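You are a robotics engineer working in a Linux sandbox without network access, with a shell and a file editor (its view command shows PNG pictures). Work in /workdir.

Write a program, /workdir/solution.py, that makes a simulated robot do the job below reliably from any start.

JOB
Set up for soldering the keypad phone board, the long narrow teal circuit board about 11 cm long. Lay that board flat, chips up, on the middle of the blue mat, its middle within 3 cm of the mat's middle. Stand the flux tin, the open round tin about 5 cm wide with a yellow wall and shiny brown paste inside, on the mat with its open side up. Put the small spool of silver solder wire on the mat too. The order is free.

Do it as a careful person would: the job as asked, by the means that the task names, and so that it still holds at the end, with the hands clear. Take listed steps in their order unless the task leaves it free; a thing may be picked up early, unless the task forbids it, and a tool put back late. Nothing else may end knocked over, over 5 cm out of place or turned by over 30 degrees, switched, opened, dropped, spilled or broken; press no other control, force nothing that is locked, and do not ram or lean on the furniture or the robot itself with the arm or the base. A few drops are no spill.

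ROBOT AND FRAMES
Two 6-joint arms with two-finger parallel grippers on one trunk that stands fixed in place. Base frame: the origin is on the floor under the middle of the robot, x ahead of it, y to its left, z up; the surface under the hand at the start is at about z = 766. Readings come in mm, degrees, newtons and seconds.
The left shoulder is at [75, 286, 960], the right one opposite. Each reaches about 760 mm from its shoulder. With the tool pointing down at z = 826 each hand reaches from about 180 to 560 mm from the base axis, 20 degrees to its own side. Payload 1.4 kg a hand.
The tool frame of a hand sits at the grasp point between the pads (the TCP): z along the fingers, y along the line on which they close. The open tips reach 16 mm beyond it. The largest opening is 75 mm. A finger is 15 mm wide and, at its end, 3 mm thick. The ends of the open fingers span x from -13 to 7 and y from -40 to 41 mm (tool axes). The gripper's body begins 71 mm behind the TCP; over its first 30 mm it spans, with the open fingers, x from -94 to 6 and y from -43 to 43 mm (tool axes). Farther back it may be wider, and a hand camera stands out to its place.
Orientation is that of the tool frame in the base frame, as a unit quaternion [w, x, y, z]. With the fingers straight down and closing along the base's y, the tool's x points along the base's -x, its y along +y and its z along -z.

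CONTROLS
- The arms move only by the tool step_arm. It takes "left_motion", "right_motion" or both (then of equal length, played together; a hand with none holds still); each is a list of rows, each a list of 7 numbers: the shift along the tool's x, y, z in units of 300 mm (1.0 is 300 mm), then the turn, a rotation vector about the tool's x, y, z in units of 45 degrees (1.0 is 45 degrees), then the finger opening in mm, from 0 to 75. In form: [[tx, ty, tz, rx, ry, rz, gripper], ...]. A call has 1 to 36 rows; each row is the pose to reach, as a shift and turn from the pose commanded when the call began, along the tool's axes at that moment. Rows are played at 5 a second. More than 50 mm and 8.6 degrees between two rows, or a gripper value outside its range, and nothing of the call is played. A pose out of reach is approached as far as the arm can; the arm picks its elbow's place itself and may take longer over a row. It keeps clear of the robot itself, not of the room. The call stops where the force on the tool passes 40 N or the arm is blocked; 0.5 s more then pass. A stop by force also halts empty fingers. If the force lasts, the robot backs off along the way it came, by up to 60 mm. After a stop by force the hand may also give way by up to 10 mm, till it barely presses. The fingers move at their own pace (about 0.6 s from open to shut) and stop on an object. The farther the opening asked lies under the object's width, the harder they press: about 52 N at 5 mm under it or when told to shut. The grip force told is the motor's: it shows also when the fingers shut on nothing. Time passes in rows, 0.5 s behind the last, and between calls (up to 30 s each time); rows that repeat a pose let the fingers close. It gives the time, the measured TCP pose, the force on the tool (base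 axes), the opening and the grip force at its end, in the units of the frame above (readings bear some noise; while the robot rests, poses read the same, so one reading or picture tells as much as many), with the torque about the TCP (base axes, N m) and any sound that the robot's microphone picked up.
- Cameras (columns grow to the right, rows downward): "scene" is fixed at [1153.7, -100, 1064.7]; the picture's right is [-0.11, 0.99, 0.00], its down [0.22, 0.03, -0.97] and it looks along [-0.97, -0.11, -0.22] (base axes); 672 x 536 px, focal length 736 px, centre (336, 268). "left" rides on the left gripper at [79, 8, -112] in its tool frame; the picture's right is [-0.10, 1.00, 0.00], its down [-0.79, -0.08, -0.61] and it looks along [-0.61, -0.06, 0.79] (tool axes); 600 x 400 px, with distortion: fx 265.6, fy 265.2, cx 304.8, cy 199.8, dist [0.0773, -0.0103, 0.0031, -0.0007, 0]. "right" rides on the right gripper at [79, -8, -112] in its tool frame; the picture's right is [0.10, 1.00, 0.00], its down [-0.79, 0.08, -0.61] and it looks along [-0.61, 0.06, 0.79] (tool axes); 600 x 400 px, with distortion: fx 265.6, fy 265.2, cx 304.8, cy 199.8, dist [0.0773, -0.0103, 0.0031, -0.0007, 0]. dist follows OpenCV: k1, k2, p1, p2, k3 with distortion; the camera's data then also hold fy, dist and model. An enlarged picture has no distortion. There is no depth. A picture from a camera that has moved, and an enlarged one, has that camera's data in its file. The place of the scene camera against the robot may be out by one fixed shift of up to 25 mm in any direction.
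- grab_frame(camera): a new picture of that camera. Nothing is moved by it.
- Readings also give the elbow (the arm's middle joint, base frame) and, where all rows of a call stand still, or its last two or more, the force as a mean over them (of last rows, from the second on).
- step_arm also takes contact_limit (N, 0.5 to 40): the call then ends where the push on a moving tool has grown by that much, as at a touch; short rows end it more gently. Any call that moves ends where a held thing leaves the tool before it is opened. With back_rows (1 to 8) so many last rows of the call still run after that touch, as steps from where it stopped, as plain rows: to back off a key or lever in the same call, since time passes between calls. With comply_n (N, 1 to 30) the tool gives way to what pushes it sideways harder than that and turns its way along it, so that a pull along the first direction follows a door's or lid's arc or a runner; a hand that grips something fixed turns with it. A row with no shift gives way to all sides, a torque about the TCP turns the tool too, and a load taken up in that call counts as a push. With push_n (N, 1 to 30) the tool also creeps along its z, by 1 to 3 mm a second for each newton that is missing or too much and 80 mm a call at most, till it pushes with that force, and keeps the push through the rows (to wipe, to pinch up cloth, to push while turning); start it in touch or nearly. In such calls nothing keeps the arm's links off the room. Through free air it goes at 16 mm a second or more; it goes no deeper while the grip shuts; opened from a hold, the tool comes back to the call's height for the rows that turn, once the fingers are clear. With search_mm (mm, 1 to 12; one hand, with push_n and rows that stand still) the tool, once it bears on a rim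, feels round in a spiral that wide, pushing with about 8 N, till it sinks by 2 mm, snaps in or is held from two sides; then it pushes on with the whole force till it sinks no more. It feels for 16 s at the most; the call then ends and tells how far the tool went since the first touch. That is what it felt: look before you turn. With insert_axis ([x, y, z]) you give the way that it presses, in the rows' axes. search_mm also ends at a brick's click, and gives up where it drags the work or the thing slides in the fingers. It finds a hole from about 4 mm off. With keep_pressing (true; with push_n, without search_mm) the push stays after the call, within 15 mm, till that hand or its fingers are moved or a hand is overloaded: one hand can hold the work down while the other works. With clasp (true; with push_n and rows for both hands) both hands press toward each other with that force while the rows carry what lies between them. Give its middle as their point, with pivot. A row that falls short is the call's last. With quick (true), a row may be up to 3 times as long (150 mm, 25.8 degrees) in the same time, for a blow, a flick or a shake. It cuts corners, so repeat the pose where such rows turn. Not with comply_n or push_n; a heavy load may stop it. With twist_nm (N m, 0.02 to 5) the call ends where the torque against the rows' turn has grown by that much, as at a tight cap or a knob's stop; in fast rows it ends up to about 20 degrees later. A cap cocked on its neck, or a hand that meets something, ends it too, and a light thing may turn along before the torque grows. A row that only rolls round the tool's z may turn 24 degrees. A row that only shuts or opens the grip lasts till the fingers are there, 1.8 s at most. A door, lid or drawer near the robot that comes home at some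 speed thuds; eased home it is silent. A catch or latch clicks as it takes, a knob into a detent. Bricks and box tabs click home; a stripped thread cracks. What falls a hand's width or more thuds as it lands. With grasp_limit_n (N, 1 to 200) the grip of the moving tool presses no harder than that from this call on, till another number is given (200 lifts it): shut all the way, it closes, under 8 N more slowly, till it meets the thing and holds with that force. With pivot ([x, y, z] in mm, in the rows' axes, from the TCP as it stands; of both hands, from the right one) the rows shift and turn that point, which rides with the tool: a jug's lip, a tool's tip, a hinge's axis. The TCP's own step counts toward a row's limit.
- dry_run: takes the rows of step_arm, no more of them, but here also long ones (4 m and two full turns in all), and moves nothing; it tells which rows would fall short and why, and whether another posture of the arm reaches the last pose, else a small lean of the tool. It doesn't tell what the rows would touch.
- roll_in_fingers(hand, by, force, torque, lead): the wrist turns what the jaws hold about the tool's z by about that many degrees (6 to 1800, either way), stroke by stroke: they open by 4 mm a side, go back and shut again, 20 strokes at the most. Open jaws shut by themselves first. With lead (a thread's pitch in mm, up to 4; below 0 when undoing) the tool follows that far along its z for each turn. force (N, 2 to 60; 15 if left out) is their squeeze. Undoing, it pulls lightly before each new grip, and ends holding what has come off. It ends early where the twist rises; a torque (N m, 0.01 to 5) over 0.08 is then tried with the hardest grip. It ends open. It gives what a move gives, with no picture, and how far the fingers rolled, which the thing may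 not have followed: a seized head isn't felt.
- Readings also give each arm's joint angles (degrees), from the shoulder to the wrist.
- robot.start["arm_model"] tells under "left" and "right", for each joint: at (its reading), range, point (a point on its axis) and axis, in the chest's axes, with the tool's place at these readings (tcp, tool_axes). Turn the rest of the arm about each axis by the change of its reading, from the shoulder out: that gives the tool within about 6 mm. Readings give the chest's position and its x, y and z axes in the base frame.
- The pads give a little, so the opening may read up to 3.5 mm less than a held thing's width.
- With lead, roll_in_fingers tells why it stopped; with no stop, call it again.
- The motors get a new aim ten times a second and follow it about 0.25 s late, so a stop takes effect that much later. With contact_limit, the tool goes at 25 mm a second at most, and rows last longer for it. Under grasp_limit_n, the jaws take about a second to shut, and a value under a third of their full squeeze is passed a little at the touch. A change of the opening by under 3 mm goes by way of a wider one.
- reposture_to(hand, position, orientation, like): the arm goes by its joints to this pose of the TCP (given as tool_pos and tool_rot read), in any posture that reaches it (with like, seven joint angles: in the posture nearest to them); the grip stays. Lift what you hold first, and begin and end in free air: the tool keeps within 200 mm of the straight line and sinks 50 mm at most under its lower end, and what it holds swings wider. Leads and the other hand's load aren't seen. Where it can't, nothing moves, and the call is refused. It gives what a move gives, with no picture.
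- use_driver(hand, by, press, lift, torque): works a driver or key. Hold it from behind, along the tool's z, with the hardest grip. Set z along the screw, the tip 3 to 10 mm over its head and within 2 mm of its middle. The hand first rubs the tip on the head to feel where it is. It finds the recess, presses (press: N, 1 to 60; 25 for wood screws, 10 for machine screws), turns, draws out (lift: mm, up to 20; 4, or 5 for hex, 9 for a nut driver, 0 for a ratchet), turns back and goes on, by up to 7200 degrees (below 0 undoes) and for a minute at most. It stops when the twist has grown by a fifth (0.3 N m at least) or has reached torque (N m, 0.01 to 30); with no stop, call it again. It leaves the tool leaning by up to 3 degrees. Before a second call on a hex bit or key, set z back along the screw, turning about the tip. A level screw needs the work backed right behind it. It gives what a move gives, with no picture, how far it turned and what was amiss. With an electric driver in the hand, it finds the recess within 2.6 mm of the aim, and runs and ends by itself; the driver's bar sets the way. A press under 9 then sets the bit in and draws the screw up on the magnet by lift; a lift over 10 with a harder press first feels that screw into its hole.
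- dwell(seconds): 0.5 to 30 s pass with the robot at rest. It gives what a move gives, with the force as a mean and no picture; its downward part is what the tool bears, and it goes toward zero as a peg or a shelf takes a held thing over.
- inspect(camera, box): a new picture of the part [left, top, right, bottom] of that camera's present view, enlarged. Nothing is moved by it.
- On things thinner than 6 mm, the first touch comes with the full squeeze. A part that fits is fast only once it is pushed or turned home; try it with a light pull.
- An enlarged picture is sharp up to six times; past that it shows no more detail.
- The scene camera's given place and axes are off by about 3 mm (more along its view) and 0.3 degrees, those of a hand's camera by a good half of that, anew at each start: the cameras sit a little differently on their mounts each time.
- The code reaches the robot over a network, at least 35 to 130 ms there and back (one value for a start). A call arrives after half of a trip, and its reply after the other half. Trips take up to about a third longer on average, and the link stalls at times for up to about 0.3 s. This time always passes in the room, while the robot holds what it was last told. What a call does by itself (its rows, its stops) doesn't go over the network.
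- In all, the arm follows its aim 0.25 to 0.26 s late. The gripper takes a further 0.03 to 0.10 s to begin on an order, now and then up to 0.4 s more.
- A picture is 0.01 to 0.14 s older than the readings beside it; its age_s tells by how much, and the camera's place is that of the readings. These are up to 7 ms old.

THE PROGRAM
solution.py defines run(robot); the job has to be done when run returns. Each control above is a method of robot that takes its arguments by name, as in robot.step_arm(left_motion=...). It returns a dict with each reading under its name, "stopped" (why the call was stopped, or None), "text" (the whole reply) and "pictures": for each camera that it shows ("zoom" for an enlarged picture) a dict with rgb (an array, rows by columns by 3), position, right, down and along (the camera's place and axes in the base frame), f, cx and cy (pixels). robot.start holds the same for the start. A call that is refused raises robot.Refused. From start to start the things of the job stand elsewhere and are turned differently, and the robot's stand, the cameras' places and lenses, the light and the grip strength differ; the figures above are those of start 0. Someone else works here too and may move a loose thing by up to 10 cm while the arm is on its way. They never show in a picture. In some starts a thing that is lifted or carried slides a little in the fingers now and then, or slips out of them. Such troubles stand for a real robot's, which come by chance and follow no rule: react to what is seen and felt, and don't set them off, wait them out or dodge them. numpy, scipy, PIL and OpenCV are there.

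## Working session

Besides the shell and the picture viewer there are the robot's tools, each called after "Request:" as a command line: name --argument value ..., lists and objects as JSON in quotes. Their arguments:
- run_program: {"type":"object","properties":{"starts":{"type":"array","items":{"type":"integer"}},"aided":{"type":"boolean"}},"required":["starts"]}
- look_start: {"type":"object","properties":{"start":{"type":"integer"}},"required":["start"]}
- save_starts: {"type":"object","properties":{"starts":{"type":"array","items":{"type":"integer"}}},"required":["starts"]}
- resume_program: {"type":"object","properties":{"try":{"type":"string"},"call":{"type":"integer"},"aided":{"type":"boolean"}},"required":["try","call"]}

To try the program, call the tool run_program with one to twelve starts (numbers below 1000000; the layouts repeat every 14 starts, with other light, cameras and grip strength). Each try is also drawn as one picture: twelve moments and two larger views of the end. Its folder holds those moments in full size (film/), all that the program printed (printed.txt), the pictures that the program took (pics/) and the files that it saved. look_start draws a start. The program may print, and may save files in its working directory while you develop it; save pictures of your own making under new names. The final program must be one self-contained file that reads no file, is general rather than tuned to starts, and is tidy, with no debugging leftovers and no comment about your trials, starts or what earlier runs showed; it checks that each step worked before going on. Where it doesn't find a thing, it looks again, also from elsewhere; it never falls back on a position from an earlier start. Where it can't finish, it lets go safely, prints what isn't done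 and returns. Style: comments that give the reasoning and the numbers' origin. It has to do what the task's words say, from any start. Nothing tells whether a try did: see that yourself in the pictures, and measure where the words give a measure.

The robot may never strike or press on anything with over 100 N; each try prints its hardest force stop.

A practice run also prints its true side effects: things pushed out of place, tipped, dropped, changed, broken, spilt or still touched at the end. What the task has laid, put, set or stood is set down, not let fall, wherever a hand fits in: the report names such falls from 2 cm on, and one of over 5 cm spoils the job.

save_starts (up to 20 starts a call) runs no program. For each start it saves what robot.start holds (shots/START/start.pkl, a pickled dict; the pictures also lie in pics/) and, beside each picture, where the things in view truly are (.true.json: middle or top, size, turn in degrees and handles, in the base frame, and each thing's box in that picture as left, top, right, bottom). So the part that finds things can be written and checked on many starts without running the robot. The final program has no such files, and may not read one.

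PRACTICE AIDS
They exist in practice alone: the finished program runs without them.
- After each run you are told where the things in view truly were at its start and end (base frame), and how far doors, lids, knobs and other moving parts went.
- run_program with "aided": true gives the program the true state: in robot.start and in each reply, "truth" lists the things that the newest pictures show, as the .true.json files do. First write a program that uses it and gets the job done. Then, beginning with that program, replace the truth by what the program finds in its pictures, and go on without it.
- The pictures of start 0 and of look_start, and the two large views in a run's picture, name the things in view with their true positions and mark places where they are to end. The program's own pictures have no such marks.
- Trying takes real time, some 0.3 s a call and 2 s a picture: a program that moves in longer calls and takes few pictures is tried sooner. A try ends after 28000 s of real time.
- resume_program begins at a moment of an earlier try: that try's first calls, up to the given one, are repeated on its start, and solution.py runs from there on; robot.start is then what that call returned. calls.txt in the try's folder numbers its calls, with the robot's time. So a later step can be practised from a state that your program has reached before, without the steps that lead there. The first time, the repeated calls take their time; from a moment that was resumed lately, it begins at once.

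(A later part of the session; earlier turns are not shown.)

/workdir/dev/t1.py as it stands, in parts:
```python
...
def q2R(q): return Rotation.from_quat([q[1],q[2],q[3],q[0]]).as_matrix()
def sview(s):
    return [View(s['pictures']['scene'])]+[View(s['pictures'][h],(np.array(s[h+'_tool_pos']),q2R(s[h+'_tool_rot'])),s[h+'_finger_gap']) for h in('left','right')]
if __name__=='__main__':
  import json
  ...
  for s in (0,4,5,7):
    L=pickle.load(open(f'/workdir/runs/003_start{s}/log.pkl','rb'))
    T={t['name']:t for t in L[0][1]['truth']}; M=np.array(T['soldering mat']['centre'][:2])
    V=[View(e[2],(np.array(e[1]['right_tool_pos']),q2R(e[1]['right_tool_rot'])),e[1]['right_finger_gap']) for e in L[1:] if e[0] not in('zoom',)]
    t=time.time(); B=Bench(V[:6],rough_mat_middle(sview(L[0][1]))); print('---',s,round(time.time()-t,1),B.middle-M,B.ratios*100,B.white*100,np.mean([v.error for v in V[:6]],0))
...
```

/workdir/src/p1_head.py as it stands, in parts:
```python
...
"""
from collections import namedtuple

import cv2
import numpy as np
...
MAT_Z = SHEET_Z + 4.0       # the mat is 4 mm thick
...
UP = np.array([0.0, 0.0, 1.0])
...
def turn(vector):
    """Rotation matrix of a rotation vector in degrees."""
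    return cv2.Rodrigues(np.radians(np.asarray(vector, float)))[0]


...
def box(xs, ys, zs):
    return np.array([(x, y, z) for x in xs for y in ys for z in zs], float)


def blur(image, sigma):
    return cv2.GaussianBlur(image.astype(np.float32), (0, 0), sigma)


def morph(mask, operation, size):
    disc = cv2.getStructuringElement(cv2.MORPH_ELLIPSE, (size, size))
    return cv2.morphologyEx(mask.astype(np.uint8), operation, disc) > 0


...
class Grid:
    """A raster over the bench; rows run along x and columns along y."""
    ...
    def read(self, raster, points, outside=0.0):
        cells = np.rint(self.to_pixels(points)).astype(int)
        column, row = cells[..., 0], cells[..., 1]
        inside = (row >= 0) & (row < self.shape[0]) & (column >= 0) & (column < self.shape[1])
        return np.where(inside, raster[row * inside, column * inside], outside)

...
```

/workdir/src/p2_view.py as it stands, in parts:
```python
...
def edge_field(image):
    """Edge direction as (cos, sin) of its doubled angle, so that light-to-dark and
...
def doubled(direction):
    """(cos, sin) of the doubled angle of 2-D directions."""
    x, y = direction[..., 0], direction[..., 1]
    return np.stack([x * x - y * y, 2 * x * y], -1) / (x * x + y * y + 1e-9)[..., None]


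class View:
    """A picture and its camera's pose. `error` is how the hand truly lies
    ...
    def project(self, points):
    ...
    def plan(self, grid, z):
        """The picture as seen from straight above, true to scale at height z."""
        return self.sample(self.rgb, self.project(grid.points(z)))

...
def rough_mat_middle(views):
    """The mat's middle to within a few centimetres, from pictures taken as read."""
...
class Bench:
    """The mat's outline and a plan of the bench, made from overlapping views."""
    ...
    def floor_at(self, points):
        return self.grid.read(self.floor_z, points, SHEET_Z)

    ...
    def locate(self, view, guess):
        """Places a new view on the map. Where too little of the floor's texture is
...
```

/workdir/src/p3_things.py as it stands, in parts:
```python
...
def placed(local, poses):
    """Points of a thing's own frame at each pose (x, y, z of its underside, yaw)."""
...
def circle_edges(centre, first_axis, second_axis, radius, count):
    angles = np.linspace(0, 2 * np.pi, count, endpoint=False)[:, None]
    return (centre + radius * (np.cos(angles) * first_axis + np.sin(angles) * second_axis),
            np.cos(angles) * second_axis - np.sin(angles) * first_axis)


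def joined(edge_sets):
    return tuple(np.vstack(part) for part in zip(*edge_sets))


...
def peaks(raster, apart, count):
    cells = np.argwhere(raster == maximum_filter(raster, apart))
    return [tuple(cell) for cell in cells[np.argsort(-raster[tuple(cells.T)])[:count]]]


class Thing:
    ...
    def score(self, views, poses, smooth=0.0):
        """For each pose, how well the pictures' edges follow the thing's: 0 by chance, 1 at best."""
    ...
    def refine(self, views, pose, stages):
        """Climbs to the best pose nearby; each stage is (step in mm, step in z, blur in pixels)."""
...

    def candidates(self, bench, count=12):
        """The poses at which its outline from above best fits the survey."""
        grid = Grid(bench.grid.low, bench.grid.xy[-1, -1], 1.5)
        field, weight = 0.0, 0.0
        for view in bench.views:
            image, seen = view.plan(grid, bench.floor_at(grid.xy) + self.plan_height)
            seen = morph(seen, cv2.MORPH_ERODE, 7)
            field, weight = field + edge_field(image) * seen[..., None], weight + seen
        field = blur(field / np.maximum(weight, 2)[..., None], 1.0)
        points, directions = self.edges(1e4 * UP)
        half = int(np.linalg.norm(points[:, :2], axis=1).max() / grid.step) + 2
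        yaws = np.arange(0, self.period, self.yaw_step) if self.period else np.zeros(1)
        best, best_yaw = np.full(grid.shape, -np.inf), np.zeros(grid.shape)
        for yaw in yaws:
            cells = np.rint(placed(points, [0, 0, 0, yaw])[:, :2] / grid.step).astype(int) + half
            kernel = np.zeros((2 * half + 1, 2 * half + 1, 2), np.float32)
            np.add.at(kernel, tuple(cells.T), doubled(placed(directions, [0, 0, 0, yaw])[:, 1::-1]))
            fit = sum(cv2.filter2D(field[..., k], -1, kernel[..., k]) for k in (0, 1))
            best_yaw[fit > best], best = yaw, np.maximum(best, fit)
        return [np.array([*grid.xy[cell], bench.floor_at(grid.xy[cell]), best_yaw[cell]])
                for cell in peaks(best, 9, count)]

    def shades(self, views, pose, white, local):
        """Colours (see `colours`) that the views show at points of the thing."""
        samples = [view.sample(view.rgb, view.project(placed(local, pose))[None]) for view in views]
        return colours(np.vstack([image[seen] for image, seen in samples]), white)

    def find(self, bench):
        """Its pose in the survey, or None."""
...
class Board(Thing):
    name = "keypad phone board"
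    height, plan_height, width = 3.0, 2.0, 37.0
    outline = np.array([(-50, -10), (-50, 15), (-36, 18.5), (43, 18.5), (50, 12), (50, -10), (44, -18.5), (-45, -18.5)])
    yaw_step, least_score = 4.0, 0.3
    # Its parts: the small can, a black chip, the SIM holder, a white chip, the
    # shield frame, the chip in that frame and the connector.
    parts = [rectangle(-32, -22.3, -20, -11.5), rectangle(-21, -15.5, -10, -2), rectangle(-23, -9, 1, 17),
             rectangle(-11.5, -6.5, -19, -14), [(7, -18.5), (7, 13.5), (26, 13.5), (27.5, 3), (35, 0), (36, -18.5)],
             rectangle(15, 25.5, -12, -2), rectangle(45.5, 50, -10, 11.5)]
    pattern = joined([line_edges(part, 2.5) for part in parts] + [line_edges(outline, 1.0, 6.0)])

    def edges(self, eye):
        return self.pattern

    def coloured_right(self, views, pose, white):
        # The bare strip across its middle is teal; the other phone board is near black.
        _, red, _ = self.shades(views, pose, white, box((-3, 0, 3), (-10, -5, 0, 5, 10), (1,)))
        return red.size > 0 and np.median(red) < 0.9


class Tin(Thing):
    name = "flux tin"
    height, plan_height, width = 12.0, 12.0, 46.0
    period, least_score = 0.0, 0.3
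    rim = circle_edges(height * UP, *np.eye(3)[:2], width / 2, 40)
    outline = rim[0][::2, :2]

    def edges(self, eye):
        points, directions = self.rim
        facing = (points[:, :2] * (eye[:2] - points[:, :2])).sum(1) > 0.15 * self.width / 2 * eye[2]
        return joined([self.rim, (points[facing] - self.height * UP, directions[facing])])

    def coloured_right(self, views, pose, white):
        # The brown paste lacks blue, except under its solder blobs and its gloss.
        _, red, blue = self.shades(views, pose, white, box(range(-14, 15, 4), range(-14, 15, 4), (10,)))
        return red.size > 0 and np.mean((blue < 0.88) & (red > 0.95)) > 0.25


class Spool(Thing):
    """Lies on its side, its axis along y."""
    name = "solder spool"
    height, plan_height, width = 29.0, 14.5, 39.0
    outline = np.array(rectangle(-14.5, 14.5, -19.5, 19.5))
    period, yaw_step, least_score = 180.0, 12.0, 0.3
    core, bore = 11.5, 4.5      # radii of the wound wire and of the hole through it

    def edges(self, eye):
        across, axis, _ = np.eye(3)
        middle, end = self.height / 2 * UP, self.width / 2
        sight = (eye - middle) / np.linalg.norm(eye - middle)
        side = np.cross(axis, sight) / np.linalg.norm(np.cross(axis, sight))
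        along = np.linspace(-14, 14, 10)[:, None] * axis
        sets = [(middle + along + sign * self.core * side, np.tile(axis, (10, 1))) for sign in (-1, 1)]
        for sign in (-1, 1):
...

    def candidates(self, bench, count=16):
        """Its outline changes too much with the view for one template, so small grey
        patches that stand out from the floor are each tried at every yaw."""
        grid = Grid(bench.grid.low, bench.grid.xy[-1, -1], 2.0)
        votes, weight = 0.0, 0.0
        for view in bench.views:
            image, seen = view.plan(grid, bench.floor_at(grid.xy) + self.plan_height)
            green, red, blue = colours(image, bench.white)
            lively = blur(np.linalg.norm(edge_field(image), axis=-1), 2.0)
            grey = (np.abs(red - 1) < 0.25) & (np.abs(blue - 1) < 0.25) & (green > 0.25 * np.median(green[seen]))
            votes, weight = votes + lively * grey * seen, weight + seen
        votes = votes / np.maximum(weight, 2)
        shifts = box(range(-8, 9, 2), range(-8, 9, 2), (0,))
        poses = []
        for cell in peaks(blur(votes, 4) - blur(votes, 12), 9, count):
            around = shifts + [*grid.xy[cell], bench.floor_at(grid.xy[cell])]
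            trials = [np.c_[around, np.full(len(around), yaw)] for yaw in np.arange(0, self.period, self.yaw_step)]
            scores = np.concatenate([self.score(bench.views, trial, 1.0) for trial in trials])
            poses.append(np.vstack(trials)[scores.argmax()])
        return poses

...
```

View /workdir/view/a.png

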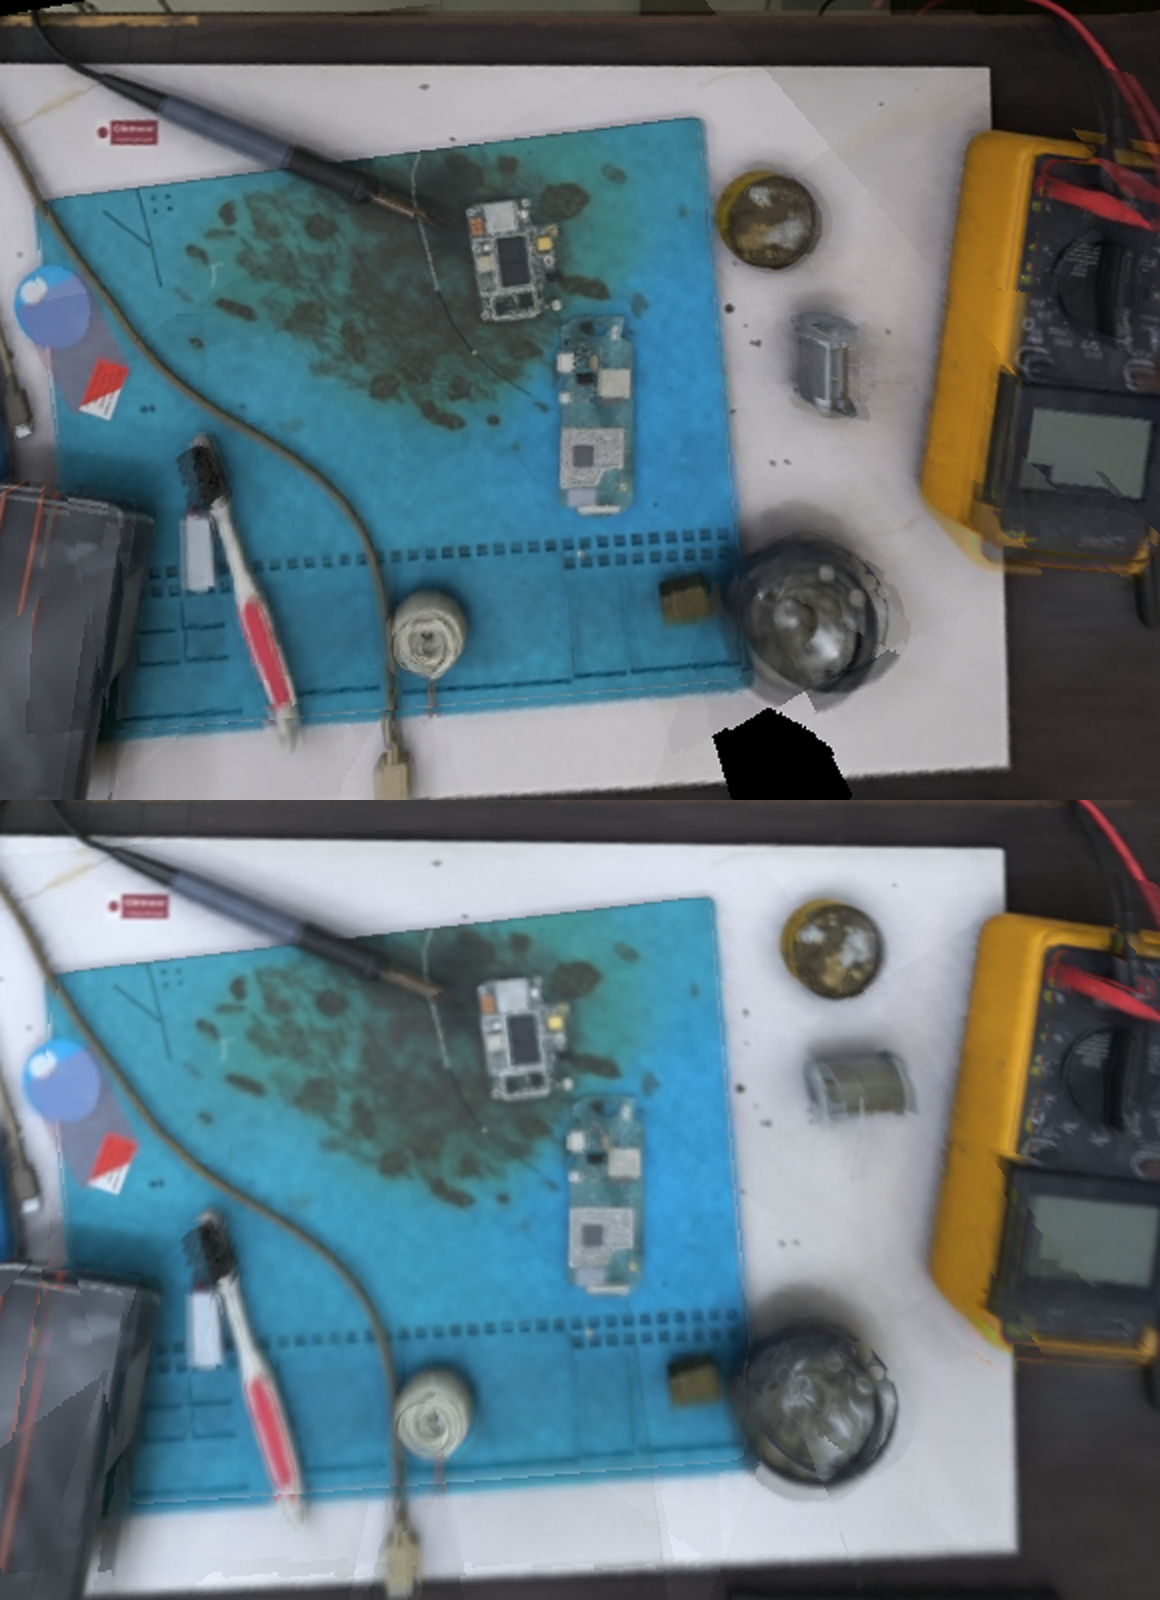

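View /workdir/view/b.png

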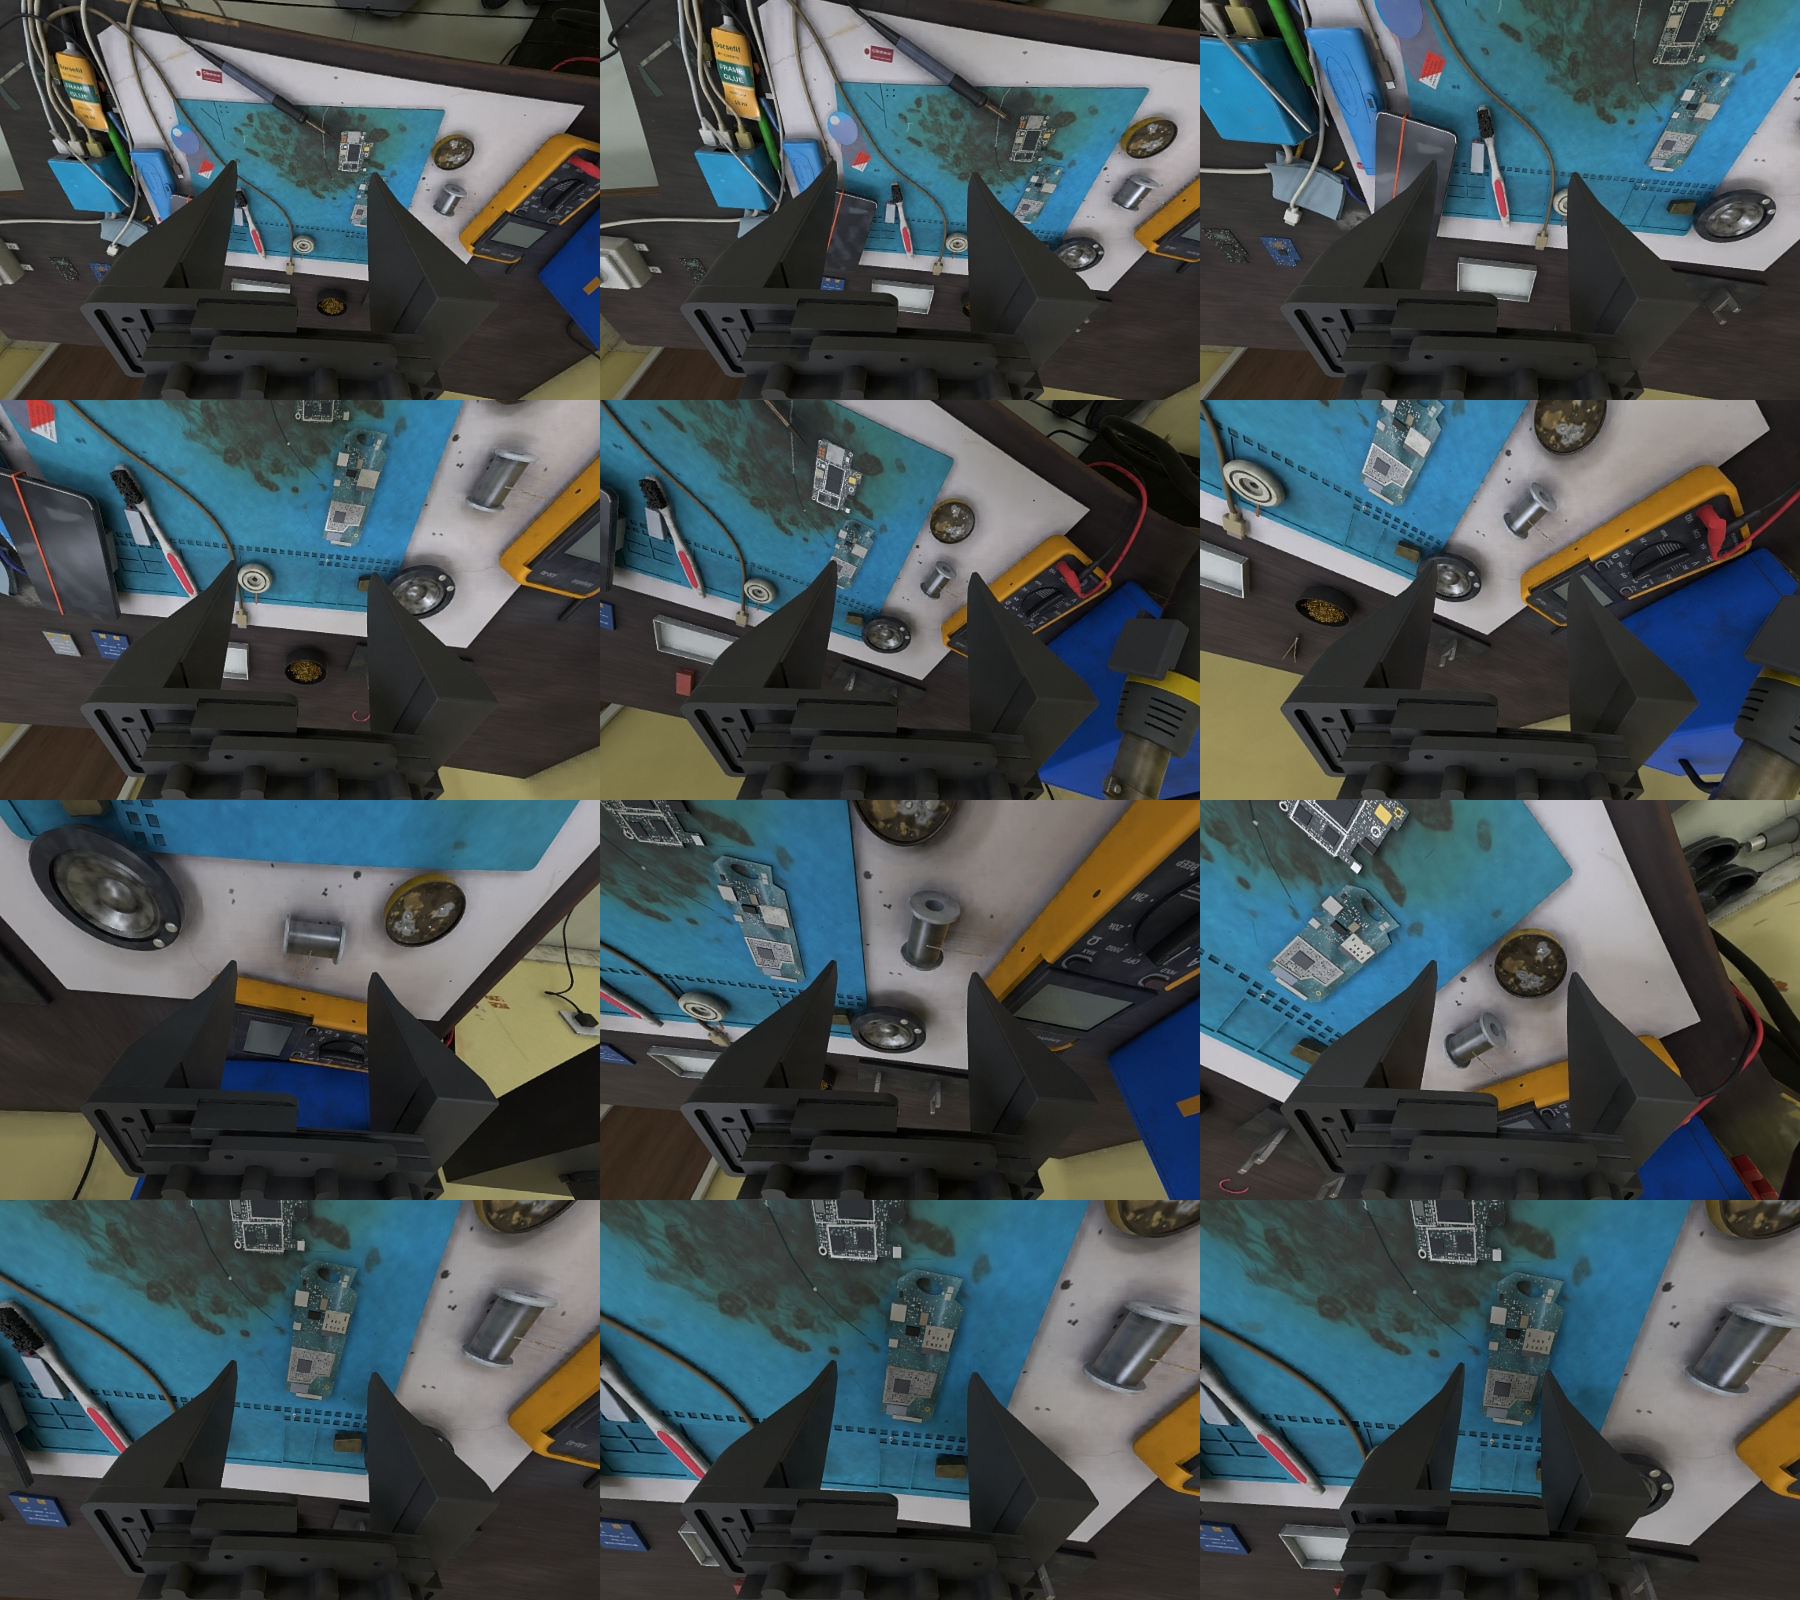

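```bash
cd /workdir/dev; python - <<'E'
import re
p='/workdir/src/p3_things.py'; s=open(p).read()
s=s.replace('''        votes = votes / np.maximum(weight, 2)
        shifts = box(range(-8, 9, 2), range(-8, 9, 2), (0,))
        poses = []
        for cell in peaks(blur(votes, 4) - blur(votes, 12), 9, count):
''','''        votes = blur(votes / np.maximum(weight, 2), 11 / grid.step)
        # A patch falls off in every direction, unlike a cable or the sheet's edge.
        xx, xy, yy = (cv2.Sobel(votes, -1, 2 - k, k) for k in range(3))
        roundness = -(xx + yy) - np.hypot(xx - yy, 2 * xy)
        shifts = box(range(-12, 13, 2), range(-12, 13, 2), (0,))
        poses = []
        for cell in peaks(roundness, 9, count):
''').replace("def candidates(self, bench, count=16)","def candidates(self, bench, count=14)")
open(p,'w').write(s)
E
cat > t4.py <<'E'
from t1 import *
import os
def load(s):
    f=f'/tmp/B{s}.pkl'
    L=pickle.load(open(f'/workdir/runs/003_start{s}/log.pkl','rb'))
    V=[View(e[2],(np.array(e[1]['right_tool_pos']),q2R(e[1]['right_tool_rot'])),e[1]['right_finger_gap']) for e in L[1:] if e[0] not in('zoom',)]
    B=Bench(V[:6],rough_mat_middle(sview(L[0][1])))
    g=V[5].error
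    for v in V[6:]:
        ok=B.locate(v,g); g=v.error
    return B,V
def crop(v,th,p,k=5,w=40):
    c=v.project(p[:3]+[0,0,th.height/2]); M=np.array([[k,0,-k*(c[0]-w)],[0,k,-k*(c[1]-w)]])
    im=cv2.warpAffine(v.rgb,M,(2*w*k,2*w*k),flags=cv2.INTER_CUBIC)[:,:,::-1].copy()
    pts,_=th.edges(turn([0,0,-p[3]])@(v.eye-p[:3]))
    for u in v.project(placed(pts,p)): cv2.circle(im,tuple(np.int32(M@[*u,1])),1,(0,0,255),-1)
    return im
if __name__=='__main__':
  rows=[]
  for s in (0,4,5,7):
    B,V=load(s); th=Spool(); t=time.time(); p=th.find(B)
    print(s,round(time.time()-t,1),p,' '.join('%.2f%s(%d)%s'%(f[0],'' if f[2] else 'x',f[3],f[1][:2].round()) for f in th.fits[:5]))
    row=[crop(v,th,p,3) for v in V[:6]]
    for v in V[6:8]:
        q,sc=th.refine([v],p,[(2,0,3.),(1,0,1.5),(.4,0,0.)]); print('   ',q-p,round(sc,2))
        row.append(crop(v,th,q,2,60))
    rows.append(np.hstack(row))
  cv2.imwrite('/workdir/view/a.png',np.vstack(rows))
E
python t4.py
```

```text
0 4.0 [ 543.9 -171.9  770.5   13.5] 0.33(1)[ 544. -172.] 0.30(5)[ 609. -305.] 0.27(13)[ 598. -204.] 0.27(7)[462. -85.] 0.25(11)[ 395. -403.]
    [0. 0. 0. 0.] 0.0
    [0. 0. 0. 0.] 0.0
4 3.3 [ 547.3 -108.4  768.    13.5] 0.36(0)[ 547. -108.] 0.35(11)[491. 200.] 0.34(4)[ 611. -237.] 0.34(5)[464. -23.] 0.28(2)[418.  80.]
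    [0. 0. 0. 0.] 0.0
    [ 2.  -9.8  0.   5.3] 0.3
5 4.6 [436.8  85.1 767.    7.6] 0.49(12)[437.  85.] 0.35(11)[ 408. -413.] 0.32(1)[ 592. -118.] 0.32(4)[512. -31.] 0.27(5)[ 658. -247.]
    [-2.4  5.6  0.  -1.8] 0.42
    [-11.8   2.8   0.  -14.7] 0.41
7 3.4 [415.  126.3 767.5  89.6] 0.49(2)[415. 126.] 0.36(6)[ 405. -361.] 0.33(10)[461.  18.] 0.33(1)[544. -68.] 0.27(3)[ 606. -196.]
    [ 1.6  2.6  0.  -5.9] 0.47
    [-0.4  1.   0.   0. ] 0.5
```

View /workdir/view/a.png

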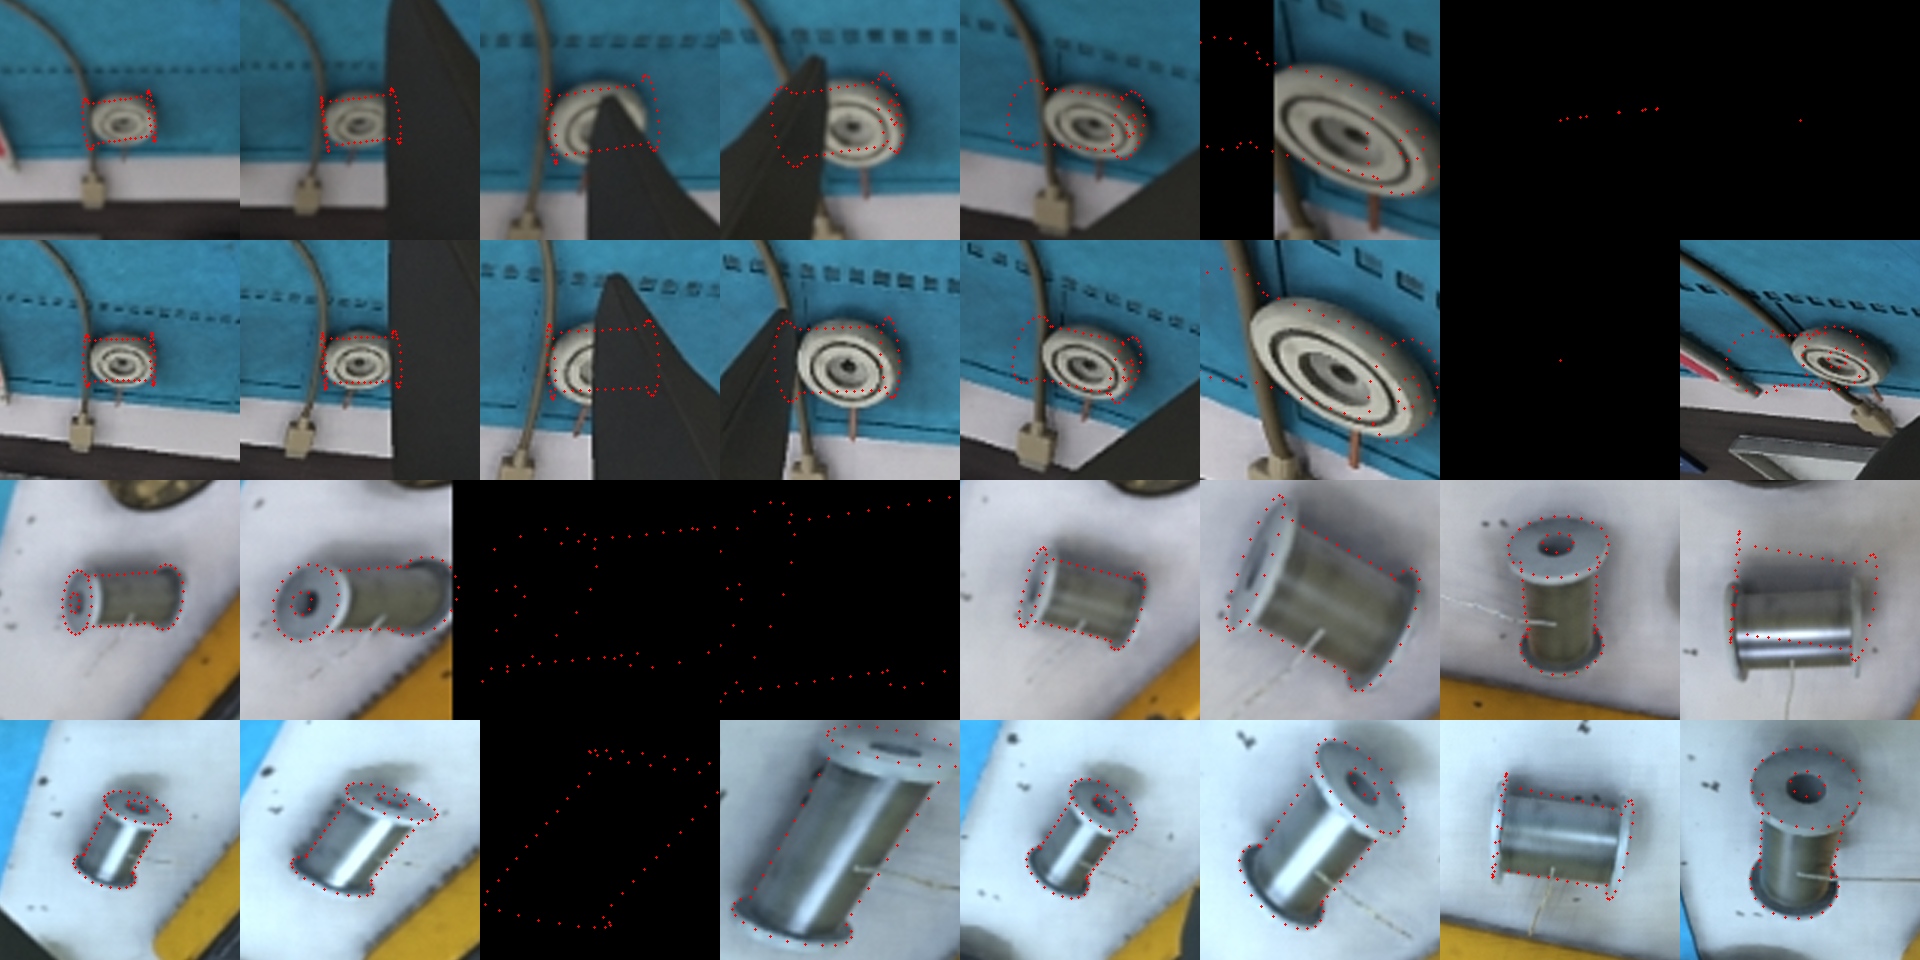

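```bash
cd /workdir/dev; python - <<'E'
p='/workdir/src/p3_things.py'; s=open(p).read()
a=s.index("    def candidates(self, bench, count=12):"); b=s.index("    def shades(")
s=s[:a]+'''    def template(self, eye, yaw, step):
        """Its edges as a plan at `plan_height` shows them to an eye at that offset from it."""
        points, directions = self.edges(turn([0, 0, -yaw]) @ eye)
        ends = placed(np.stack([points, points + directions]), [0, 0, 0, yaw])
        near, far = (eye + (ends - eye) * (self.plan_height - eye[2]) / (ends[..., 2:] - eye[2]))[..., :2]
        cells = np.rint(near / step).astype(int)
        half = np.abs(cells).max()
        kernel = np.zeros((2 * half + 1, 2 * half + 1, 2), np.float32)
        np.add.at(kernel, tuple((cells + half).T), doubled((far - near)[:, ::-1]) / len(cells))
        return kernel

    def candidates(self, bench, count=12):
        """The poses at which its edges best fit the survey. A tall thing looks
        different from place to place, so each tile of the bench has its own template."""
        grid = Grid(bench.grid.low, bench.grid.xy[-1, -1], 1.5)
        yaws = np.arange(0, self.period, self.yaw_step) if self.period else np.zeros(1)
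        size, rim = int(self.tile / grid.step), 30
        fits, weight = np.zeros((len(yaws), *grid.shape)), 0
        for view in bench.views:
            image, seen = view.plan(grid, bench.floor_at(grid.xy) + self.plan_height)
            seen = morph(seen, cv2.MORPH_ERODE, 5)
            weight = weight + seen
            field = np.pad(blur(edge_field(image) * seen[..., None], 0.8), ((rim, rim), (rim, rim), (0, 0)))
            for i, j in product(range(0, grid.shape[0], size), range(0, grid.shape[1], size)):
                tile = np.s_[i:i + size, j:j + size]
                if not seen[tile].any():
                    continue
                eye = view.eye - [*grid.xy[tile][seen[tile]].mean(0), MAT_Z]
                patch = field[i:i + size + 2 * rim, j:j + size + 2 * rim]
                for fit, yaw in zip(fits, yaws):
                    kernel = self.template(eye, yaw, grid.step)
                    match = sum(cv2.filter2D(patch[..., k], -1, kernel[..., k]) for k in (0, 1))
                    fit[tile] += match[rim:-rim, rim:-rim] * seen[tile]
        return [np.array([*grid.xy[cell], bench.floor_at(grid.xy[cell]), yaws[fits[:, cell[0], cell[1]].argmax()]])
                for cell in peaks(fits.max(0) / np.maximum(weight, 2.5), 9, count)]

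    def search(self, views, pose, reach):
        """The best pose within `reach` of this one, and its score."""
        shifts = np.arange(-reach, reach + 1, 1.5)
        around = box(shifts, shifts, (0,))
        yaws = self.yaw_step * np.linspace(-1, 1, 5) if self.period else np.zeros(1)
        trials = [pose + np.c_[around, np.full(len(around), yaw)] for yaw in yaws]
        scores = np.concatenate([self.score(views, trial[np.argsort(np.abs(around).sum(1))], 1.0) for trial in trials])
        best = np.vstack([trial[np.argsort(np.abs(around).sum(1))] for trial in trials])[scores.argmax()]
        return self.refine(views, best, [(0.8, 0, 1.0), (0.4, 0, 0.0)])

'''+s[b:]
a=s.index("    def edges(self, eye):\n        across, axis"); b=s.index("    def coloured_right(self, views, pose, white):\n        # Silver")
s=s[:a]+'''    def edges(self, eye):
        across, axis, _ = np.eye(3)
        middle, end = self.height / 2 * UP, self.width / 2
        sight = (eye - middle) / np.linalg.norm(eye - middle)
        side = np.array([sight[2], 0, -sight[0]]) / np.hypot(sight[0], sight[2])
        along = np.linspace(-14, 14, 12)[:, None] * axis
        sets = [(middle + along + sign * self.core * side, np.tile(axis, (12, 1))) for sign in (-1, 1)]
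        for offset in (-end, self.flange - end, end - self.flange, end):
            sets.append(circle_edges(middle + offset * axis, across, UP, self.height / 2, 18))
        if abs(sight[1]) > 0.3:
            sets.append(circle_edges(middle + np.sign(sight[1]) * end * axis, across, UP, self.bore, 8))
        points, directions = joined(sets)
        # Drop what lies behind the core or a flange.
        way = points[:, None] - middle + np.arange(1.0, 50, 1.5)[:, None] * sight
        radius, offset = np.hypot(way[..., 0], way[..., 2]), np.abs(way[..., 1])
        body = np.where(offset > end - self.flange - 0.1, self.height / 2, self.core)
        shown = ~((radius < body - 0.3) & (offset < end + 0.1)).any(1)
        return points[shown], directions[shown]

'''+s[b:]
s=s.replace("core, bore = 11.5, 4.5      # radii of the wound wire and of the hole through it","core, bore = 11.5, 4.5      # radii of the wound wire and of the hole through it\n    flange, tile = 2.0, 75.0")
s=s.replace("yaw_step, least_score = 4.0, 0.3","yaw_step, least_score, tile = 5.0, 0.45, 1000.0").replace("period, least_score = 0.0, 0.3","period, least_score, tile = 0.0, 0.62, 75.0").replace("180.0, 12.0, 0.3","180.0, 15.0, 0.3")
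open(p,'w').write(s)
p='/workdir/src/p1_head.py'; s=open(p).read()
s=s.replace("from collections import namedtuple\n","from collections import namedtuple\nfrom itertools import product\n")
open(p,'w').write(s)
p='t4.py'; s=open(p).read()
s=s.replace("q,sc=th.refine([v],p,[(2,0,3.),(1,0,1.5),(.4,0,0.)])","q,sc=th.search([v],p,12)")
s=s.replace("    row=[crop","""    for o in (Board(),Tin()):
        t=time.time(); o.find(B); print('  ',round(time.time()-t,1),' '.join('%.2f%s(%d)'%(f[0],'' if f[2] else 'x',f[3]) for f in o.fits[:4]))
    row=[crop""")
open(p,'w').write(s)
E
python t4.py
```

```text
0 9.0 [416.9  23.5 766.   90. ] 0.46(0)[417.  24.] 0.33(2)[494. 144.] 0.33(3)[ 500. -324.] 0.30x(4)[348.   1.] 0.29x(5)[321. 134.]
   11.0 0.65(0) 0.28x(1) 0.26(2) 0.25(3)
   1.0 0.92(0) 0.45x(1) 0.45x(3) 0.41x(7)
    [ 1.1  4.5  0.  -1.2] 0.42
    [-0.4 -0.7  0.   2.4] 0.39
4 6.5 [417.1  84.  767.   90. ] 0.50(0)[417.  84.] 0.33(2)[287. 182.] 0.30x(6)[332. 216.] 0.29(9)[ 500. -259.] 0.29(7)[290. -79.]
   9.8 0.69(0) 0.27x(2) 0.27x(4) 0.25x(1)
   1.6 0.91(0) 0.52x(1) 0.45x(3) 0.42x(2)
    [ 0.8 -1.1  0.  -2.4] 0.45
    [0.  0.4 0.  0. ] 0.59
5 7.6 [437.   86.4 766.5   5.9] 0.50(0)[437.  86.] 0.33x(3)[514. 136.] 0.32(8)[ 546. -225.] 0.30x(9)[375. 157.] 0.29(4)[577.  74.]
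   11.0 0.66(0) 0.31x(1) 0.31(7) 0.31(2)
   1.2 0.90(0) 0.53x(1) 0.43x(3) 0.38x(10)
    [-2.3  5.2  0.   1.2] 0.49
    [-0.   0.8  0.   2.4] 0.46
7 8.5 [416.2 126.8 766.   90. ] 0.52(0)[416. 127.] 0.33(4)[495. 240.] 0.30x(8)[464. 186.] 0.29x(9)[325. 207.] 0.29(3)[321.  98.]
   14.7 0.68(0) 0.31x(1) 0.29(6) 0.28x(5)
   2.4 0.89(0) 0.53x(2) 0.43x(4) 0.43x(1)
    [ 0.7  4.2  0.  -0.4] 0.46
    [0.8 0.4 0.  0. ] 0.6
```

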